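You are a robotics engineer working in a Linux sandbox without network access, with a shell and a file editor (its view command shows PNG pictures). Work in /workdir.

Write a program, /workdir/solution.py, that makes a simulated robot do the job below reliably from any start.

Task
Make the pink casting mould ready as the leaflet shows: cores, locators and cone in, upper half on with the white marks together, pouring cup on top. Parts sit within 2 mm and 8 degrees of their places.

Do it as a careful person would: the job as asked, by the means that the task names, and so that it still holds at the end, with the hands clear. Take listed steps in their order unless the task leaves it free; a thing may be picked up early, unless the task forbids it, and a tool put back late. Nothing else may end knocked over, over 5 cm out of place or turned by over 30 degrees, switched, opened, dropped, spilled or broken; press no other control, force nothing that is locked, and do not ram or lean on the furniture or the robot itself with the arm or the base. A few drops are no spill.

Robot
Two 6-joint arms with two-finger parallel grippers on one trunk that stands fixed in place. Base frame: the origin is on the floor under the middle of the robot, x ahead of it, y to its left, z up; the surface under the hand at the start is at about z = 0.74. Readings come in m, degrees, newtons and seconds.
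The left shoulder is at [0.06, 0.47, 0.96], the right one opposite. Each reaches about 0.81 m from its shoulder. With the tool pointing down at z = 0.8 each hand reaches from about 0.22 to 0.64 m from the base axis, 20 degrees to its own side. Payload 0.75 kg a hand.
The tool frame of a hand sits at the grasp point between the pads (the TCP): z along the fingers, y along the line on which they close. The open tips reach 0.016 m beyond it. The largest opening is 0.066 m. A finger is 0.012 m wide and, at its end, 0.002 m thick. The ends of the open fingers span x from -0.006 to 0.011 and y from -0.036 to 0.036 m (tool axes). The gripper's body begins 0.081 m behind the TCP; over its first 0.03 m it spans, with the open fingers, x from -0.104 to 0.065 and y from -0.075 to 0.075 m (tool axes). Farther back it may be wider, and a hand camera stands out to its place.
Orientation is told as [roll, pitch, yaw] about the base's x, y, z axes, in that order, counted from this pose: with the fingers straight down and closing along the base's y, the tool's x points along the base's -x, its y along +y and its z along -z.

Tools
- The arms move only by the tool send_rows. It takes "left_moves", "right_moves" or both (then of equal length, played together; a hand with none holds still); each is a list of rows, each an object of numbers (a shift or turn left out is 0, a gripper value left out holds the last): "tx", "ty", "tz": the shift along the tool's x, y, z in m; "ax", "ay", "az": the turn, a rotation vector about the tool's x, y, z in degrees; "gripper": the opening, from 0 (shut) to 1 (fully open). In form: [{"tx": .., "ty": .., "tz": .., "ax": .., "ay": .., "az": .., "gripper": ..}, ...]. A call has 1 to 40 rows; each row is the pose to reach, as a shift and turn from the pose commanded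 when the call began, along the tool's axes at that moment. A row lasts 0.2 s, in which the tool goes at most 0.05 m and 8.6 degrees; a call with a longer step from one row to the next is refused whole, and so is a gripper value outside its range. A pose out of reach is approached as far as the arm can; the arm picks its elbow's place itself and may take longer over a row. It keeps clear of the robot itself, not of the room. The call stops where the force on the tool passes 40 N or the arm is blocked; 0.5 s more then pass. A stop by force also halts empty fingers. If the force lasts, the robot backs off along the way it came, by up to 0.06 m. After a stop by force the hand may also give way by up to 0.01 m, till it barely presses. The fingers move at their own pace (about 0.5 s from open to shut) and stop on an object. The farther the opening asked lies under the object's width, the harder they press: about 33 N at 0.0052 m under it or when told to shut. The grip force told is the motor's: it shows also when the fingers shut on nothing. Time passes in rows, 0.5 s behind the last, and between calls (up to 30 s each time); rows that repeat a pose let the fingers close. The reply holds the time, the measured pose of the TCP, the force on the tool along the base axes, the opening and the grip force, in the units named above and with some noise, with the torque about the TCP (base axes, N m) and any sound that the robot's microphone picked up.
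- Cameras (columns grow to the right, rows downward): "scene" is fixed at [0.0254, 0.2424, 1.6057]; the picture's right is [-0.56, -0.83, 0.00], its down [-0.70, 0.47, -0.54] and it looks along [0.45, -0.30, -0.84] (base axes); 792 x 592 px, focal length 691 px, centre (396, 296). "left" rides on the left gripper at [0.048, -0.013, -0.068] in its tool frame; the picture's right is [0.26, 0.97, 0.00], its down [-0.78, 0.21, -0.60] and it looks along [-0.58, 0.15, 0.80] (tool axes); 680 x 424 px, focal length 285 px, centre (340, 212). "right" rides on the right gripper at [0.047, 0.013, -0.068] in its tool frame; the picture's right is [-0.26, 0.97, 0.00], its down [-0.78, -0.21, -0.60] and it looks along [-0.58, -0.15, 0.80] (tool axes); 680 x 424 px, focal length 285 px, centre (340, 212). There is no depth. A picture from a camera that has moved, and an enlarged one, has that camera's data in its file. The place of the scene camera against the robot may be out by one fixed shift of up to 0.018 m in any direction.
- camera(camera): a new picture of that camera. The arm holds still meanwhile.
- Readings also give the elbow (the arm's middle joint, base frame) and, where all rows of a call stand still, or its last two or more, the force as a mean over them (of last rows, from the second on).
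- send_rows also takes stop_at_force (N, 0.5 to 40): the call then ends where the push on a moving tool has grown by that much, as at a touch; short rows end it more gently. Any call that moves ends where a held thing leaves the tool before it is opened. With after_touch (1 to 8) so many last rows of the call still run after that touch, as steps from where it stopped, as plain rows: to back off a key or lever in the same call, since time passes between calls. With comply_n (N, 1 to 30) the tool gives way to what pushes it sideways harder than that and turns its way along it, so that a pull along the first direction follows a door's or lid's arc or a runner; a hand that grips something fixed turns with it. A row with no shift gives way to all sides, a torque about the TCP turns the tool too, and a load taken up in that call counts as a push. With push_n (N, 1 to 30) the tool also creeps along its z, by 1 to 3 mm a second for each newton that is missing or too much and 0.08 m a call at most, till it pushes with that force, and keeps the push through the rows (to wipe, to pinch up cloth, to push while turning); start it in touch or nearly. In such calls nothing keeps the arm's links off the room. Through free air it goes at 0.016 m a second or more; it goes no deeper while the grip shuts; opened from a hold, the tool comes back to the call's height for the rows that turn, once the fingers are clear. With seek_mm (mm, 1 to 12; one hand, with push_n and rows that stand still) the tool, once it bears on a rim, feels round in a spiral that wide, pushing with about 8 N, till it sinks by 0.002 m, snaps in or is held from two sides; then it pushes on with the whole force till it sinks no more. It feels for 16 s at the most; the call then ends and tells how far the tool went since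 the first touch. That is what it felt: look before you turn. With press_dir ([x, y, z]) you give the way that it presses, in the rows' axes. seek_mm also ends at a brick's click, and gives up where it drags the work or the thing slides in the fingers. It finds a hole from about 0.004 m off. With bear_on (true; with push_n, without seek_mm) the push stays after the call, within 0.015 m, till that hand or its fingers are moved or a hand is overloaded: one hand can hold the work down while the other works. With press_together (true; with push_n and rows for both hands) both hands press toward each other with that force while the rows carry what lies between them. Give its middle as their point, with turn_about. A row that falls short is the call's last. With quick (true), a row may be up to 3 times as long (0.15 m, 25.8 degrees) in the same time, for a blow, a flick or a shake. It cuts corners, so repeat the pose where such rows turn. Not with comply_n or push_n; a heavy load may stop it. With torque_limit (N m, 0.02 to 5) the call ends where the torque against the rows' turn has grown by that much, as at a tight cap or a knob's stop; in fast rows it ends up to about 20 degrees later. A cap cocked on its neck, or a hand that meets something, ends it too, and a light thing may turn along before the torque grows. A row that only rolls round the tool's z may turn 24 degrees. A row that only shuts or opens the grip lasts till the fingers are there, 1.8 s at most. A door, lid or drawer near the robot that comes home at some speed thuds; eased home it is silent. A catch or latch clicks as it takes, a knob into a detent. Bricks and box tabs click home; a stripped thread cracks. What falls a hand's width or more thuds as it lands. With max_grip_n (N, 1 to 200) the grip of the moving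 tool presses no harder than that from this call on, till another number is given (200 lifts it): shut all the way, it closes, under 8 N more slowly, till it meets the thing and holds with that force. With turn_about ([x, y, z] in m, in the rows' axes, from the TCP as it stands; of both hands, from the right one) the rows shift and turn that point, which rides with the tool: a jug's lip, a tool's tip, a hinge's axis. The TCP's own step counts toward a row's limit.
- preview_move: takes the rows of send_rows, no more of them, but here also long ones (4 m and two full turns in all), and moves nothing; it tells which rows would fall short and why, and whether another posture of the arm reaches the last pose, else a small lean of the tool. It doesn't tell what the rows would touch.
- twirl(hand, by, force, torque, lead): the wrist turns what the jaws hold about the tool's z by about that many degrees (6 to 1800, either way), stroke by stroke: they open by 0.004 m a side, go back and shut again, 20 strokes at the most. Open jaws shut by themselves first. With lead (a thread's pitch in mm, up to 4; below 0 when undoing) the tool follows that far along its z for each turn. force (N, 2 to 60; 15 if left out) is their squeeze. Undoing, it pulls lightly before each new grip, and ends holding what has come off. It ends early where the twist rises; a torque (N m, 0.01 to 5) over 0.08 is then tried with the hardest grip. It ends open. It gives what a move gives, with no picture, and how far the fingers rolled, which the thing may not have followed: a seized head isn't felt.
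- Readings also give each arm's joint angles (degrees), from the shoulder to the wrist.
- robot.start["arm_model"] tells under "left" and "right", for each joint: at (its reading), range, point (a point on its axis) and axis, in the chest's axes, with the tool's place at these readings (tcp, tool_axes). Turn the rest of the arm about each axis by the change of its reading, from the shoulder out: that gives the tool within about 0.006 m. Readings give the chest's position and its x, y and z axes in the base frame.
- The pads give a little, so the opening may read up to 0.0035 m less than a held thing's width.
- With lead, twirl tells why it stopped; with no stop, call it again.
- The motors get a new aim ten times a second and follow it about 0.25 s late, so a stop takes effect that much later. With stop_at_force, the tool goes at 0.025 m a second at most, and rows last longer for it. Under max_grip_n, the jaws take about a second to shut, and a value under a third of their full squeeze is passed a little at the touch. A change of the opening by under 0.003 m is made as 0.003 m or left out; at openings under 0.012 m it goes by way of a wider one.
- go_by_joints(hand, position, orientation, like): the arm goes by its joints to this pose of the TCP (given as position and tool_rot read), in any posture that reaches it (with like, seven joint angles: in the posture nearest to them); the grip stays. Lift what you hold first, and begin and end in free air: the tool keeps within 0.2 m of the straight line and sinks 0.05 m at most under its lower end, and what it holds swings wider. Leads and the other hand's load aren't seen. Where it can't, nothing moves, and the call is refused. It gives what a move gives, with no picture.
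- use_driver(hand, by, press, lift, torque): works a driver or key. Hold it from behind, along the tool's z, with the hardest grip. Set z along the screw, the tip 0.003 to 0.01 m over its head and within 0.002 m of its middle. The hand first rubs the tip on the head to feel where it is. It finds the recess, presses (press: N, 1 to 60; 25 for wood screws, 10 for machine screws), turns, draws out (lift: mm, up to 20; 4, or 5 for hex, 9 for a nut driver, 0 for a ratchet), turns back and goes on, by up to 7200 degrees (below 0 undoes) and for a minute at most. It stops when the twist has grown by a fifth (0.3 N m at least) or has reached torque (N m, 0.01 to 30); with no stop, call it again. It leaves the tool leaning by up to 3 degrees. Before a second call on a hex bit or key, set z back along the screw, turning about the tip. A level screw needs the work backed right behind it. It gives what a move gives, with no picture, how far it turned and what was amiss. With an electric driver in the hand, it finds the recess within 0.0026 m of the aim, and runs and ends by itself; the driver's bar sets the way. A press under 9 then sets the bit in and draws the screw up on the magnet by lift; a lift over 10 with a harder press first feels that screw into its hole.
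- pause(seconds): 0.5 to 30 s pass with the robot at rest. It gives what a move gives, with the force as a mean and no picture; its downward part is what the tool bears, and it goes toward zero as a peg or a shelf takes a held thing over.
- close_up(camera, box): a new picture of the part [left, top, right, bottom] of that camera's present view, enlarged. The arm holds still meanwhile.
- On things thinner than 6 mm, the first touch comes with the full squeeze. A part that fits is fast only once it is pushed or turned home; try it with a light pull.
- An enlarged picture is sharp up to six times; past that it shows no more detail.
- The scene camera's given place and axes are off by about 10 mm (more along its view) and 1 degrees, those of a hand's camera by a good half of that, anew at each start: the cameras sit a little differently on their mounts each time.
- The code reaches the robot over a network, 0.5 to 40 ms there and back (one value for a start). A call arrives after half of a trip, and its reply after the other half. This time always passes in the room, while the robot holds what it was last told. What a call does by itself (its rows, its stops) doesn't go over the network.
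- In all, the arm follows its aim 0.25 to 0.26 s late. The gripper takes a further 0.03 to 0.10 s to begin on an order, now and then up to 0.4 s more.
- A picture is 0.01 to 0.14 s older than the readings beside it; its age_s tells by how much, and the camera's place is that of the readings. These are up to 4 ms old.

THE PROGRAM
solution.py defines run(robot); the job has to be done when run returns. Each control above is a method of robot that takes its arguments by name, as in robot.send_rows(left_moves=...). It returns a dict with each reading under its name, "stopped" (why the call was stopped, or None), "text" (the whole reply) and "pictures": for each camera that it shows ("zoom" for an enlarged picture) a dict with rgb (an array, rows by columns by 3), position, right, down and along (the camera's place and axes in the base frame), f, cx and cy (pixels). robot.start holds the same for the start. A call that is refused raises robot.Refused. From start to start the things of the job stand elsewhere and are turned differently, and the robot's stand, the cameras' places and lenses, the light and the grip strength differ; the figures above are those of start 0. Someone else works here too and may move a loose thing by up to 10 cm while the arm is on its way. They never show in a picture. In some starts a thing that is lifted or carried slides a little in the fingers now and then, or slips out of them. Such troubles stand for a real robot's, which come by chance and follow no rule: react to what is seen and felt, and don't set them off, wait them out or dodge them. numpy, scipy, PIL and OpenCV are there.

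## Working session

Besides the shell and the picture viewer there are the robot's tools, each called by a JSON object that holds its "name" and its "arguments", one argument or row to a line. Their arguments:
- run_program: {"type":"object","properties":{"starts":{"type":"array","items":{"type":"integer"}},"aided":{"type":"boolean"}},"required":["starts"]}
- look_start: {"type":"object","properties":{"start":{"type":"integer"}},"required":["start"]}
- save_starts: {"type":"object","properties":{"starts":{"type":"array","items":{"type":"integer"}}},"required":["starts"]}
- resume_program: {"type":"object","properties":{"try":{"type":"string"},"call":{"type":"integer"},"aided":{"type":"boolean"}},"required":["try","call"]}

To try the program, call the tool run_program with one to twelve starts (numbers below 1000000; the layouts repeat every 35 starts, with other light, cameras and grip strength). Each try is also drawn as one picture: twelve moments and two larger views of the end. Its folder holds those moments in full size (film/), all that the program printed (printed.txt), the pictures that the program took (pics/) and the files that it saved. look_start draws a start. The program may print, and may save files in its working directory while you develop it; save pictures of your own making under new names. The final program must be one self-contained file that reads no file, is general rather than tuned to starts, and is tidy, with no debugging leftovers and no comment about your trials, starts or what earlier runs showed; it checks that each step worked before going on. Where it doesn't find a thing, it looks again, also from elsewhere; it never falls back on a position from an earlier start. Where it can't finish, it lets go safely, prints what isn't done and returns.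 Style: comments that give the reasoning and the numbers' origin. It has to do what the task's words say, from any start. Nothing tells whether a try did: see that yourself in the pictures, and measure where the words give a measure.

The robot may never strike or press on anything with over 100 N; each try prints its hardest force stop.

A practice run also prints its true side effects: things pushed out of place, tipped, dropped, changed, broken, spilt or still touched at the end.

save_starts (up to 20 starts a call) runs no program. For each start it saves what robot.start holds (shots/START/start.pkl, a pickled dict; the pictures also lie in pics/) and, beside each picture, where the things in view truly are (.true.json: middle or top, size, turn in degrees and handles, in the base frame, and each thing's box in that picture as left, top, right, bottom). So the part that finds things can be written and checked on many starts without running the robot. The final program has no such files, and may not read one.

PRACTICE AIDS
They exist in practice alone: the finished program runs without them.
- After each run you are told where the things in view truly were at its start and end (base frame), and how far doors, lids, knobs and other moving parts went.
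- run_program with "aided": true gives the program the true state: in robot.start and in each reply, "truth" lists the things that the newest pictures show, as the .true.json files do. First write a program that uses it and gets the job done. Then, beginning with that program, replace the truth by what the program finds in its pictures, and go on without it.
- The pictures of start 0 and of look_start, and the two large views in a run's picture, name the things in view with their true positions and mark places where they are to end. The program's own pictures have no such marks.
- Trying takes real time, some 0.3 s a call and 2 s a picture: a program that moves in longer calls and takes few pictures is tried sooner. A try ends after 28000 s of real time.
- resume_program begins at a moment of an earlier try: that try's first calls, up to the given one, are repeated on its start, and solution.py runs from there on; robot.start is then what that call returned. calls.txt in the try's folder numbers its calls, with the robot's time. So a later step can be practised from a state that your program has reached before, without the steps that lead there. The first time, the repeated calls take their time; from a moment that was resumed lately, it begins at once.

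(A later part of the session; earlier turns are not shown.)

```bash
cd /workdir; ls; wc -l src/*.py; cat build.py; cat src/a_geometry.py src/b_shapes.py
```

```text
build.py
cal1.py
cal2.py
cal3.py
core.py
dev.py
exp
fing.py
geo1.py
lead1.py
lib.py
montage.py
pics
runs
shots
shp.py
solution.py
src
start0
sv.py
t1.py
t2.py
trk.py
truth.py
v
  166 src/a_geometry.py
  140 src/b_shapes.py
  332 src/c_vision.py
  144 src/c_wparts.py
  246 src/d_arm.py
  232 src/e_space.py
  145 src/f_plan.py
 1405 total
"""build.py [experiment.py]: joins src/*.py into core.py, and with the job (or an experiment) into solution.py"""
import sys, glob
files=sorted(glob.glob('/workdir/src/*.py'))
core=''.join(open(f).read() for f in files)
open('/workdir/core.py','w').write(core)
open('/workdir/solution.py','w').write(core+''.join('\n\n'+open(f).read() for f in sys.argv[1:]))
import cv2
import numpy as np
from scipy.spatial.transform import Rotation

# ---------------------------------------------------------------------------
# Frames. Lengths are in millimetres and angles in degrees. A frame is a 4 x 4
# matrix; the helpers also take whole arrays of them.
# ---------------------------------------------------------------------------

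X, Y, Z = range(3)


def shift(x=0.0, y=0.0, z=0.0):
    x, y, z = np.broadcast_arrays(x, y, z)
    frame = np.tile(np.eye(4), x.shape + (1, 1))
    frame[..., :3, 3] = np.stack([x, y, z], -1)
    return frame


def shift_to(point):
    return shift(*np.moveaxis(np.asarray(point, float), -1, 0))


def about(axis, degrees):
    angle = np.radians(degrees)
    frame = np.tile(np.eye(4), angle.shape + (1, 1))
    a, b = (axis + 1) % 3, (axis + 2) % 3
    frame[..., a, a] = frame[..., b, b] = np.cos(angle)
    frame[..., b, a] = np.sin(angle)
    frame[..., a, b] = -np.sin(angle)
    return frame


def frame_of(point, axes):
    frame = shift_to(point)
    frame[..., :3, :3] = axes
    return frame


def origin(frame):
    return frame[..., :3, 3]


def inverse(frame):
    axes = np.swapaxes(frame[..., :3, :3], -1, -2)
    return frame_of(-(axes @ frame[..., :3, 3:])[..., 0], axes)


def carry(frame, points):
    """Points given in the frame, in the axes that the frame is given in."""
    return points @ np.swapaxes(frame[..., :3, :3], -1, -2) + frame[..., None, :3, 3]


def nudged(frame, step):
    """The frame shifted by step[:3] and turned about its origin by step[3:]."""
    step = np.asarray(step, float)
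    turn = Rotation.from_rotvec(step[..., 3:], degrees=True).as_matrix()
    return frame_of(origin(frame) + step[..., :3], turn @ frame[..., :3, :3])


def step_between(start, end):
    """The step that nudges the one frame onto the other."""
    turn = end[..., :3, :3] @ np.swapaxes(start[..., :3, :3], -1, -2)
    turn = Rotation.from_matrix(turn).as_rotvec(degrees=True)
    return np.concatenate([origin(end) - origin(start), turn], -1)


def length(vectors):
    return np.linalg.norm(vectors, axis=-1)


def unit(vectors):
    return vectors / np.maximum(length(vectors), 1e-9)[..., None]


def level(degrees):
    """The level unit vector with this heading."""
    angle = np.radians(degrees)
    return np.stack([np.cos(angle), np.sin(angle), 0 * angle], -1)


def heading(vectors):
    return np.degrees(np.arctan2(vectors[..., Y], vectors[..., X]))


def angle_between(a, b):
    return np.degrees(np.arccos(np.clip((unit(a) * unit(b)).sum(-1), -1, 1)))


def wrapped(degrees):
    return (degrees + 180) % 360 - 180


def lean(frame):
    """How far the frame's z is from pointing up."""
    return np.degrees(np.arccos(np.clip(frame[..., Z, Z], -1, 1)))


def grid(*ranges):
    """Every combination of the ranges, as one flat array for each of them."""
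    return [values.ravel() for values in np.meshgrid(*ranges, indexing="ij")]


# ---------------------------------------------------------------------------
# Kinematics. The six joints are waist, shoulder, elbow, forearm roll, wrist
# pitch and wrist roll; the lengths and ranges are those of the robot's arm model.
# ---------------------------------------------------------------------------

SHOULDERS = {"left": np.array([60.0, 470, 960]), "right": np.array([60.0, -470, 960])}
UPPER_ARM = np.array([60.0, 0, 300])
FOREARM = 300.0
WRIST_TO_TCP = 200.0
FINGERS_DOWN = about(Y, 180.0)
# The wrist is kept bent, away from its singularity, and all joints some degrees
# inside their ranges, since the command has to run ahead of the joint.
LOWEST_ANGLES = np.array([-120, -60, -59, -150, 10, -168.0])
HIGHEST_ANGLES = np.array([120, 66, 80, 150, 118, 168.0])


def links(side, angles):
    """Frames after each of the six joints, and that of the TCP."""
    offsets = [SHOULDERS[side], (0, 0, 0), UPPER_ARM, (FOREARM, 0, 0), (0, 0, 0), (0, 0, 0)]
    frames = [np.eye(4)]
    for joint, (offset, axis) in enumerate(zip(offsets, (Z, Y, Y, X, Y, X))):
        frames.append(frames[-1] @ shift(*offset) @ about(axis, angles[..., joint]))
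    return frames[1:] + [frames[-1] @ shift(WRIST_TO_TCP) @ about(Y, 90.0)]


def tcp_of(side, angles):
    return links(side, angles)[-1]


def angles_of(side, tcp):
    """Joint angles, elbow up, for a pose of the TCP; out of reach the arm is straight."""
    wrist = origin(tcp) - WRIST_TO_TCP * tcp[..., :3, Z] - SHOULDERS[side]
    out, up, span, upper = length(wrist[..., :2]), wrist[..., Z], length(wrist), length(UPPER_ARM)
    bend = np.clip((upper**2 + span**2 - FOREARM**2) / (2 * upper * span), -1, 1)
    rise = np.arctan2(up, out) + np.arccos(bend)
    waist = heading(wrist)
    shoulder = np.degrees(np.arctan2(UPPER_ARM[Z], UPPER_ARM[X]) - rise)
    droop = -np.degrees(np.arctan2(up - upper * np.sin(rise), out - upper * np.cos(rise)))
    rest = about(Y, -droop) @ about(Z, -waist) @ tcp @ about(Y, -90.0)
    twists = np.degrees([np.arctan2(rest[..., Y, X], -rest[..., Z, X]),
                         np.arccos(np.clip(rest[..., X, X], -1, 1)),
                         np.arctan2(rest[..., X, Y], rest[..., X, Z])])
    return np.stack([waist, shoulder, droop - shoulder, *twists], -1)


def gravity_torques(side, angles, load):
    """Torque of the weight on each joint in N m, for links of about 0.75 kg and a load in kg."""
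    frames = links(side, angles)
    at = [origin(frame) / 1000 for frame in frames]
    masses = [(1, 0.8, (at[1] + at[2]) / 2), (2, 0.75, (at[2] + at[3]) / 2),
              (4, 0.75, at[3] + 0.4 * (at[6] - at[3])), (4, load, at[6])]
    torques = np.zeros(np.shape(angles))
    for joint, axis in ((1, Y), (2, Y), (3, X), (4, Y)):
        for last_joint, mass, centre in masses:
            if joint <= last_joint:
                moment = np.cross(centre - at[joint], [0, 0, -9.8 * mass])
                torques[..., joint] += (moment * frames[joint][..., :3, axis]).sum(-1)
    return torques


def hand_frame(point, yaw, pitch):
    """A hand whose fingers close along a level line; pitch swings them away from the camera."""
    return shift_to(point) @ about(Z, yaw) @ about(Y, -np.asarray(pitch, float)) @ FINGERS_DOWN


# ---------------------------------------------------------------------------
# Shapes, as measured in enlarged pictures. A part's frame lies in the middle of
# its foot, with z towards its top.
# ---------------------------------------------------------------------------

TABLE_TOP, BOARD_TOP, MOULD_TOP = 740.0, 752.0, 772.0
MOULD_RADIUS, MOULD_THICKNESS = 89.8, 20.0


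class Solid:
    """A stack of rings, with points along its edges to compare with a picture."""

    def __init__(self, rings, spacing=1.2):
        rings = np.asarray(rings, float)
        self.corners = rings.reshape(-1, 3)
        beside = np.roll(rings, -1, 1)
        walls = unit(np.cross(beside[1:] - rings[:-1], rings[1:] - beside[:-1]))
        lid = np.tile([0, 0, 1.0], (1, rings.shape[1], 1))
        faces = np.concatenate([-lid, walls, lid])
        # Each edge, by its two ends and the normals of the two faces that meet in it.
        around = np.stack([rings, beside, faces[:-1], faces[1:]], -2).reshape(-1, 4, 3)
        along = np.stack([rings[:-1], rings[1:], walls, np.roll(walls, 1, 1)], -2).reshape(-1, 4, 3)
        edges = np.concatenate([around, along])
        span = edges[:, 1] - edges[:, 0]
        counts = np.maximum(np.round(length(span) / spacing), 1).astype(int)
        share = np.concatenate([(np.arange(count) + 0.5) / count for count in counts])
        which = np.repeat(np.arange(len(edges)), counts)
        self.points = edges[which, 0] + share[:, None] * span[which]
        self.spans = span[which] / counts[which, None]
        self.faces = edges[which, 2:]
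        self.sharp = angle_between(self.faces[:, 0], self.faces[:, 1]) > 43

    def outline(self, eye):
        """The edge points that show from there: the silhouette and the sharp creases."""
        facing = (self.faces * (eye - self.points)[:, None]).sum(-1) > 0
        shown = (facing[:, 0] != facing[:, 1]) | (facing[:, 0] & self.sharp)
        return self.points[shown], self.spans[shown]


class Assembly:
    """Several solids that are fitted as one."""

    def __init__(self, solids):
        self.solids = solids
        self.corners = np.concatenate([solid.corners for solid in solids])

    def outline(self, eye):
        return map(np.concatenate, zip(*(solid.outline(eye) for solid in self.solids)))


class Turned(Solid):
    """A body of revolution from its (radius, height) pairs, perhaps with a bore in its top."""

    def __init__(self, profile, bore=None):
        self.radii, self.heights = np.array(profile, float).T
        top, widest = self.heights[-1], self.radii.max()
        self.hollow = bore is not None
        if self.hollow:
            profile = [*profile, (bore, top + 0.01), (bore, top - 1.5)]
        circle = level(np.linspace(0, 360, 32 if widest < 20 else 96, endpoint=False))
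        super().__init__([circle * radius + [0, 0, height] for radius, height in profile],
                         1.2 if widest < 20 else 3)

    def outline(self, eye):
        points, spans = super().outline(eye)
        if not self.hollow:
            return points, spans
        # The two hollow parts are not convex, so they hide some of their own edges.
        sights = points[:, None] + unit(eye - points)[:, None] * np.geomspace(0.6, 60, 16)[:, None]
        inside = ((length(sights[..., :2]) < np.interp(sights[..., Z], self.heights, self.radii) - 0.4)
                  & (sights[..., Z] > 0.1) & (sights[..., Z] < self.heights[-1] - 0.1)).any(1)
        return points[~inside], spans[~inside]


def finger(side, gap, back):
    """The last `back` mm of one finger. The hand's frame lies between the two tips."""
    tip = np.array([[-5, 0, 0], [5, 0, 0], [5, 1.5, 0], [-5, 1.5, 0.0]])
    at_25 = np.array([[-13, 2.2, -25], [10.5, 2.2, -25], [10.5, 11.7, -25], [-13, 12, -25.0]])
    rings = np.array([tip + (at_25 - tip) * back / 25, tip]) + [0, gap / 2, 0]
    return (rings * [1, side, 1])[:, ::side]


ROUND_HOLES = [(56.0, bearing) for bearing in (0, 90, 180, 270)]
DROP_HOLES = [(52.0, bearing) for bearing in (45, 135, 225, 315)]
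LOCATOR_HOLES = [(77.0, bearing) for bearing in (20, 160, 250)]
DROP_SECTION = np.vstack([6.5 * level(np.arange(-120, 121, 40.0)), [[-11.5, 0.8, 0], [-11.5, -0.8, 0]]])


class Kind:
    """A kind of part: its shape, where it goes, and how it can rest and be held.

    seats: its places in the lower half's frame. grip_height: where the fingers take it, high
    enough to leave them over the hole. rests: the (lean, spin) pairs in which it lies still.
    keyed: its heading matters. two_ended: both ends are alike.
    """

    def __init__(self, name, solid, holes, depth, grip_height, rests=(), keyed=False,
                 two_ended=False):
        self.name, self.solid, self.depth = name, solid, depth
        self.seats = [about(Z, float(bearing)) @ shift(out, 0, -depth) for out, bearing in holes]
        self.rests, self.keyed, self.two_ended = [(0, 0), *rests], keyed, two_ended
        self.grip_height = grip_height
        self.height = solid.corners[:, Z].max()
        self.radius = length(solid.corners[:, :2]).max()
        self.middle = np.array([0, 0, self.height / 2])

    def flipped(self, frame):
        return frame @ shift(z=self.height) @ about(X, 180.0)

    def rest_of(self, frame):
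        """The lean of the resting pose that the frame is near to, or None."""
        tips = [tip for tip, _ in self.rests] + [180] * self.two_ended
        return next((tip for tip in tips if abs(tip - lean(frame)) < 6), None)

    def resting(self, point, yaw, tip, spin=0.0):
        """The frame of such a part, tipped over and spun, that rests on this point."""
        turned = about(Z, yaw) @ about(Y, np.asarray(tip, float)) @ about(Z, np.asarray(spin, float))
        turned = turned @ shift_to(-self.middle)
        lowest = carry(turned, self.solid.corners)[..., Z].min(-1)
        return shift_to(point) @ shift(z=-lowest) @ turned


DOME = [(7 * np.cos(angle), 13 + 7 * np.sin(angle)) for angle in np.radians([0, 18, 36, 54, 72, 86])]
CONE = Kind("cone", Turned([(12, 0), (13, 1), (13, 13.9), (2, 24)]), [(0, 0)], 6, 12.5,
            [(90, 0), (137, 0)])
DROP = Kind("drop core", Solid([DROP_SECTION * size + [0, 0, height]
                                for size, height in ((0.8, 0), (1, 2.1), (1, 19.9), (0.8, 22))]),
            DROP_HOLES, 10, 17, [(90, spin) for spin in (-120.6, -100, -60, -20, 20, 60, 100, 120.6)],
            keyed=True, two_ended=True)
ROUND = Kind("round core", Turned([(5.6, 0), (7, 2.3), (7, 19.7), (5.6, 22)]), ROUND_HOLES,
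             10, 17, [(90, 0)], two_ended=True)
LOCATOR = Kind("locator", Turned([(6, 0), (7, 1), *DOME]), LOCATOR_HOLES, 6, 12.3, [(90, 0)])
UPPER = Kind("upper half", Turned([(MOULD_RADIUS, 0), (MOULD_RADIUS, 20), (18, 20.01), (18, 42)], 12),
             [(0, 0)], 0, 31, keyed=True)
CUP = Kind("pouring cup", Turned([(10.8, 0), (11.8, 1), (11.8, 14), (16, 14.01), (16, 16), (26, 36),
                                  (26, 46)], 24), [(0, 0)], -28, 41, [(67, 0), (180, 0)])
HALF_CORNERS = UPPER.solid.corners[UPPER.solid.corners[:, Z] <= MOULD_THICKNESS]
LEAFLET_ORDER = [CONE, DROP, ROUND, LOCATOR, UPPER, CUP]
```

```bash
cd /workdir; cat src/c_vision.py
```

```text
# ---------------------------------------------------------------------------
# Pictures
# ---------------------------------------------------------------------------

def blurred(image, sigma):
    return cv2.GaussianBlur(image, (0, 0), sigma)


def sample(image, pixels, outside=0):
    pixels = np.asarray(pixels, np.float32)
    table = pixels.reshape(len(pixels), -1, 2)
    values = cv2.remap(image, table, None, cv2.INTER_LINEAR, borderValue=[outside] * 4)
    return values.reshape(pixels.shape[:-1] + image.shape[2:])


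def correlation(a, b):
    return ((a - a.mean()) * (b - b.mean())).mean() / (a.std() * b.std() + 1e-9) if len(a) else 0.0


class View:
    """A picture and where it was taken from; the camera's axes are right, down and along."""

    def __init__(self, picture, place):
        self.rgb = picture["rgb"]
        self.focal = picture["f"]
        self.middle = np.array([picture["cx"], picture["cy"]]) - 0.5
        self.place = place
        self.free = np.ones(self.rgb.shape[:2], np.uint8)
        self.edge_maps = {}

    @property
    def eye(self):
        return origin(self.place)

    def pixels(self, points):
        seen = (points - self.eye) @ self.place[:3, :3]
        return seen[..., :2] / np.maximum(seen[..., 2:], 1) * self.focal + self.middle

    def rays(self, pixels):
        slopes = (np.asarray(pixels) - self.middle) / self.focal
        return unit(np.concatenate([slopes, 1 + 0 * slopes[..., :1]], -1) @ self.place[:3, :3].T)

    def on_plane(self, pixels, height):
        rays = self.rays(pixels)
        return self.eye + rays * (height - self.eye[Z]) / np.minimum(rays[..., Z:], -1e-3)

    def scale(self, point):
        """Pixels to the millimetre at that point."""
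        return self.focal / np.maximum((point - self.eye) @ self.place[:3, Z], 1)

    def cover(self, corners, margin=0):
        """Mask of the pixels that the hull of these points covers."""
        mask = np.zeros_like(self.free)
        hull = cv2.convexHull(np.clip(self.pixels(corners), -2e4, 2e4).round().astype(np.int32))
        cv2.fillConvexPoly(mask, hull, 1)
        if margin >= 1:
            cv2.polylines(mask, [hull], True, 1, 2 * int(margin))
        return mask

    def hide(self, corners, margin):
        self.free &= 1 - self.cover(corners, margin)

    def shows(self, points):
        return sample(self.free, self.pixels(points)) > 0

    def normals(self, points, spans):
        """Normals and lengths of small pieces of edge in the picture."""
        along = self.pixels(points + spans / 2) - self.pixels(points - spans / 2)
        return unit(np.stack([along[:, 1], -along[:, 0]], -1)), length(along)

    def slopes(self, points, normals, pivot):
        """How far each point goes along its normal for a nudge about the pivot, in pixels."""
        seen = (points - self.eye) @ self.place[:3, :3]
        inward = -(normals * seen[:, :2]).sum(1) / seen[:, 2]
        pull = (np.c_[normals, inward] * self.focal / seen[:, 2:]) @ self.place[:3, :3].T
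        return np.c_[pull, np.radians(np.cross(points - pivot, pull))]

    def edges(self, width):
        """Edge direction as a double-angle vector, of about the same size for faint and strong
        edges, since polished steel mirrors the wood and hardly stands out from it."""
        if 0 not in self.edge_maps:
            shades = np.log(blurred(self.rgb.astype(np.float32), 1.1) + 20)
            down, right = np.gradient(shades, axis=(0, 1))
            xx, yy, xy = (right * right).sum(2), (down * down).sum(2), (right * down).sum(2)
            around = blurred(xx + yy, 2.5) + 0.012**2
            self.edge_maps[0] = np.dstack([xx - yy, 2 * xy]) / around[..., None] / 2
        if width not in self.edge_maps:
            self.edge_maps[width] = blurred(self.edge_maps[0], width) * np.hypot(1, width / 1.2)
        return self.edge_maps[width]


# ---------------------------------------------------------------------------
# Fitting a solid to the edges in pictures
# ---------------------------------------------------------------------------

TRIALS = np.random.default_rng(0).normal(size=(400, 6))


def edge_tables(solid, frame, views, pivot, reach):
    """For the outline's points: the edge strength along their normals, how a nudge moves
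    them along that table, and their weights. `reach` is the search's width in mm."""
    tables, slopes, weights = [], [], []
    for view in views:
        points, spans = solid.outline(carry(inverse(frame), view.eye[None])[0])
        points, spans = carry(frame, points), spans @ frame[:3, :3].T
        shown = view.shows(points) if len(points) else []
        if np.sum(shown) < 5:
            continue
        points, spans = points[shown], spans[shown]
        normals, sizes = view.normals(points, spans)
        scale = view.scale(pivot)
        pitch = max(reach * scale / 20, 0.3)
        line = view.pixels(points)[:, None] + np.arange(-20, 21)[:, None] * pitch * normals[:, None]
        width = 0 if pitch < 0.8 else 2 ** int(np.log2(pitch * 1.5))
        doubled = np.c_[normals[:, 0]**2 - normals[:, 1]**2, 2 * normals[:, 0] * normals[:, 1]]
        tables.append((sample(view.edges(width), line) * doubled[:, None]).sum(-1).clip(-0.2, 1))
        slopes.append(view.slopes(points, normals, pivot) / pitch)
        weights.append(sizes / scale)
    if not tables:
        return None
    return np.concatenate(tables), np.concatenate(slopes), np.concatenate(weights)


def fit_solid(solid, frame, views, freedom, rounds=5, shrink=0.5):
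    """Move the frame till the outline lies on edges; gives the frame and the share that does.

    Each row of `freedom` is a nudge, about the solid's middle, by which the frame may be off.
    Many nudges are tried at once, and the search then narrows around the best of them.
    """
    middle = shift_to(solid.corners.mean(0))
    pose, spread, score = frame @ middle, np.asarray(freedom, float), 0.0
    size = length(solid.corners - origin(middle)).max()
    for _ in range(rounds):
        reach = 2.5 * length(np.sqrt((spread**2).sum(0)) * np.repeat([0.7, size / 100], 3))
        found = edge_tables(solid, pose @ inverse(middle), views, origin(pose), reach)
        if found is None:
            return frame, 0.0
        tables, slopes, weights = found
        starts = np.arange(len(tables)) * 41
        best, width = np.zeros(6), spread
        for _ in range(3):
            steps = np.vstack([best, best + TRIALS[:, :len(width)] @ width])
            places = (steps @ slopes.T + 20.5).clip(0, 40).astype(int) + starts
            scores = tables.ravel()[places] @ weights / weights.sum()
            leaders = steps[np.argsort(-scores)[:12]]
            best, score = leaders[0], scores.max()
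            _, sizes, axes = np.linalg.svd(np.vstack([(leaders - best) / 4, width / 4]), False)
            width = (sizes[:, None] * axes)[:len(spread)]
        pose, spread = nudged(pose, best), spread * shrink
    return pose @ inverse(middle), score


# ---------------------------------------------------------------------------
# The lower half. Its frame lies in the middle of its top, with x towards the
# white mark. Its engraving gives the camera's place to about 0.1 mm.
# ---------------------------------------------------------------------------

WHITE_MARK = np.array([[77, -8, 0], [77, 8, 0], [89.5, 0, 0.0]])
RIM, RECESS, RAY = range(3)


def engraving():
    """Dark discs (middle, radius) and grooves (start, end, width, kind) in the top."""
    discs, grooves, middle = [(np.zeros(3), 20.0)], [], np.zeros(3)
    for holes, radius in ((ROUND_HOLES, 11.1), (DROP_HOLES, 9.6), (LOCATOR_HOLES, 7.3)):
        discs += [(out * level(bearing), radius) for out, bearing in holes]
    for out, bearing in ROUND_HOLES + DROP_HOLES:
        grooves.append((middle, out * level(bearing), 3.7, RECESS))
    for out, bearing in DROP_HOLES:
        for angle in np.linspace(-140, 140, 19):
            start, reach = out * level(bearing), 19.5 + 4 * np.cos(np.radians(angle))
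            grooves.append((start, start + reach * level(bearing + angle), 2.0, RAY))
    return discs, grooves


def engraved_depth(points):
    """How far inside the engraving these points lie; below zero outside it."""
    discs, grooves = engraving()
    depths = [radius - length(points - middle) for middle, radius in discs]
    for start, end, width, _ in grooves:
        share = ((points - start) @ (end - start) / length(end - start)**2).clip(0, 1)
        depths.append(width / 2 - length(points - start - share[..., None] * (end - start)))
    return np.max(depths, 0)


def engraving_edges():
    """Points on the edges, their normals towards the brighter side, and their kinds."""
    discs, grooves = engraving()
    circle = level(np.arange(0, 360, 3.0))
    edges = [(MOULD_RADIUS * way, -way, RIM) for way in circle]
    for middle, radius in discs:
        circle = level(np.linspace(0, 360, int(2.4 * radius), endpoint=False))
        edges += [(middle + radius * way, way, RECESS) for way in circle if radius != 9.6]
    for start, end, width, kind in grooves:
        way = unit(end - start)
        for out in (13, length(end - start) - 1.5) if kind == RAY else np.arange(23, 44, 4.5):
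            for normal in level(heading(way) + np.array([-90, 90])):
                edges.append((start + out * way + width / 2 * normal, normal, kind))
    points, normals, kinds = map(np.array, zip(*edges))
    open_side = engraved_depth(points + 0.8 * normals) < -0.3
    return points[open_side], normals[open_side], kinds[open_side]


def flat_grid(half, pitch):
    steps = np.arange(-half, half + pitch / 2, pitch)
    return np.stack([*np.meshgrid(steps, steps), np.zeros((len(steps),) * 2)], -1)


ENGRAVING_EDGES = engraving_edges()
DISC_PICTURE = (MOULD_RADIUS + 0.5 - length(flat_grid(100, 1))).clip(0, 1).astype(np.float32)
ENGRAVING_PICTURE = (engraved_depth(flat_grid(100, 1)) + 0.5).clip(0, 1).astype(np.float32)


def pinkness(rgb):
    """Above zero on the mould: more red over green than wood or brass has."""
    shades = np.log(rgb.astype(np.float32) + 6)
    red, yellow = shades[..., 0] - shades[..., 1], shades[..., 1] - shades[..., 2]
    return np.minimum(red - 0.3, red - yellow - 0.08)


def from_above(view, frame, half, pitch):
    """The frame's x-y plane as seen from above, and where the picture shows it."""
    pixels = view.pixels(carry(frame, flat_grid(half, pitch)))
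    return sample(blurred(view.rgb, 0.7), pixels), sample(view.free, pixels) > 0


def match_engraving(view, frame, span, turns):
    """The best place and turn of the engraving near the frame, to a millimetre or two."""
    image, shown = from_above(view, frame, 100 + span, 1)
    pink = (pinkness(image) > 0) & (image[..., 0] > 25) & shown
    red = image[..., 0].astype(np.float32) * pink
    bright = cv2.dilate(cv2.blur(red, (3, 3)), np.ones((31, 31), np.uint8))
    dark = ((bright - red) / (bright + 1) / 0.4).clip(0, 1) * pink
    other = ~pink & shown & (image[..., 0] > 90)
    outline = cv2.matchTemplate((1.0 * pink - other).astype(np.float32), DISC_PICTURE - 0.5,
                                cv2.TM_CCORR)
    pattern = blurred((dark - 0.25 * pink).astype(np.float32), 1.5)
    matches = []
    for turn in turns:
        template = cv2.warpAffine(ENGRAVING_PICTURE - 0.25 * DISC_PICTURE,
                                  cv2.getRotationMatrix2D((100, 100), -float(turn), 1), (201, 201))
        scores = cv2.matchTemplate(pattern, template, cv2.TM_CCORR) + outline / 6
        _, score, _, (column, row) = cv2.minMaxLoc(scores)
        matches.append((score, column - span, row - span, turn))
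    _, x, y, turn = max(matches)
    return frame @ shift(x, y) @ about(Z, float(turn))


def track_engraving(view, frame, reaches=(5, 4, 3, 1.5, 0.8, 0.6)):
    """The lower half's frame and its covariance from the edges near a guess, or None."""
    image = blurred(view.rgb, 0.6).astype(np.float32)
    shade, pink = image[..., 0] - 0.5 * image[..., 1], pinkness(image)
    along = np.linspace(-1, 1, 25)
    for reach in reaches:
        # The rays stand 3 mm apart, so they join in only once the guess is close.
        marks, outward, kinds = ENGRAVING_EDGES
        used = ((kinds != RAY) | (reach < 1)) & view.shows(carry(frame, marks))
        if used.sum() < 40:
            return None
        marks, outward, kinds = marks[used], outward[used] @ frame[:3, :3].T, kinds[used]
        points = carry(frame, marks)
        pixels = view.pixels(points)
        normals, _ = view.normals(points, np.cross(frame[:3, Z], outward))
        scales = ((view.pixels(points + 0.1 * outward) - pixels) * normals).sum(1) * 10
        normals, scales = normals * np.sign(scales)[:, None], abs(scales)
        half = np.maximum(scales * reach, 1.5)
        line = pixels[:, None] + (half[:, None] * along)[..., None] * normals[:, None]
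        ahead = 0.75 * normals[:, None]
        high, low = sample(shade, line + ahead), sample(shade, line - ahead)
        on_pink = ((sample(pink, line + 2 * ahead) > 0) & (sample(view.free, line) > 0)
                   & ((sample(pink, line - 2 * ahead) > 0) | (kinds == RIM)[:, None]))
        rise = high - low
        rows, peak = np.arange(len(rise)), (rise * on_pink * (1 - 0.3 * along**2)).argmax(1)
        peak = peak.clip(1, 23)
        before, top, after = (rise[rows, peak + step] for step in (-1, 0, 1))
        between = (0.5 * (before - after) / np.minimum(before - 2 * top + after, -1e-6)).clip(-1, 1)
        found = (on_pink[rows, peak] & (top >= np.maximum(before, after))
                 & (top > 0.04 * (high + low + 10)[rows, peak]) & ((kinds != RAY) | (scales > 0.9)))
        if found.sum() < 30:
            return None
        targets = (pixels + (half * (along[peak] + between / 12))[:, None] * normals)[found]
        for _ in range(4):
            points = carry(frame, marks[found])
            misses = ((view.pixels(points) - targets) * normals[found]).sum(1)
            slopes = view.slopes(points, normals[found], origin(frame))
            weighted = slopes.T / (1 + (misses / (0.2 * half[found]))**2)
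            certainty = weighted @ slopes + np.diag([1e-3] * 3 + [1e-2] * 3)
            frame = nudged(frame, -np.linalg.solve(certainty, weighted @ misses))
    close = (abs(misses) < np.maximum(0.6, 0.25 * scales[found])).sum()
    if close < max(40, 0.25 * (used.sum() - ((kinds == RAY) & (scales <= 0.9)).sum())):
        return None
    return frame, np.linalg.inv(certainty)


def mark_evidence(view, frame):
    """How well the white mark and the locator holes, which break the symmetry, fit the frame."""
    spots = [out * level(bearing) for out, bearing in LOCATOR_HOLES] + [WHITE_MARK.mean(0)]
    points = carry(frame, np.array(spots))
    beside = carry(frame, np.array([carry(about(Z, 11.0), spot[None])[0] for spot in spots]))
    green = blurred(view.rgb[..., 1], 1).astype(np.float32) + 6
    ratio = np.log(sample(green, view.pixels(points), 1) / sample(green, view.pixels(beside), 1))
    return ((ratio * [-1, -1, -1, 1] / 0.4).clip(-1, 1) - 0.5) @ (view.shows(points) * 1.0)


def pink_discs(view):
    """Middles of the two places in the picture that look most like a mould half."""
    table = shift(450, -50, MOULD_TOP)
    image, shown = from_above(view, table, 500, 4)
    pink = (pinkness(image) > 0) & (image[..., 0] > 25) & shown
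    disc = cv2.resize(DISC_PICTURE, (51, 51), interpolation=cv2.INTER_AREA)
    votes = cv2.filter2D((pink - 0.7 * (shown & ~pink)).astype(np.float32), -1, disc / disc.sum())
    middles = []
    for _ in range(2):
        _, share, _, (column, row) = cv2.minMaxLoc(votes)
        if share > 0.25:
            middles.append(origin(table) + [4 * column - 500, 4 * row - 500, 0])
        cv2.circle(votes, (column, row), 35, 0, -1)
    return middles


def find_lower_half(view):
    """The lower half's frame and covariance, wherever in the picture it is, or None."""
    for middle in pink_discs(view):
        found = track_engraving(view, match_engraving(view, shift_to(middle), 30, range(0, 90, 5)))
        if found:
            quarters = [found[0] @ about(Z, 90.0 * quarter) for quarter in range(4)]
            evidence = [mark_evidence(view, frame) for frame in quarters]
            if np.diff(sorted(evidence))[-1] > 0.6:
                return track_engraving(view, quarters[np.argmax(evidence)], (1.5, 0.8, 0.6))
    return None
```

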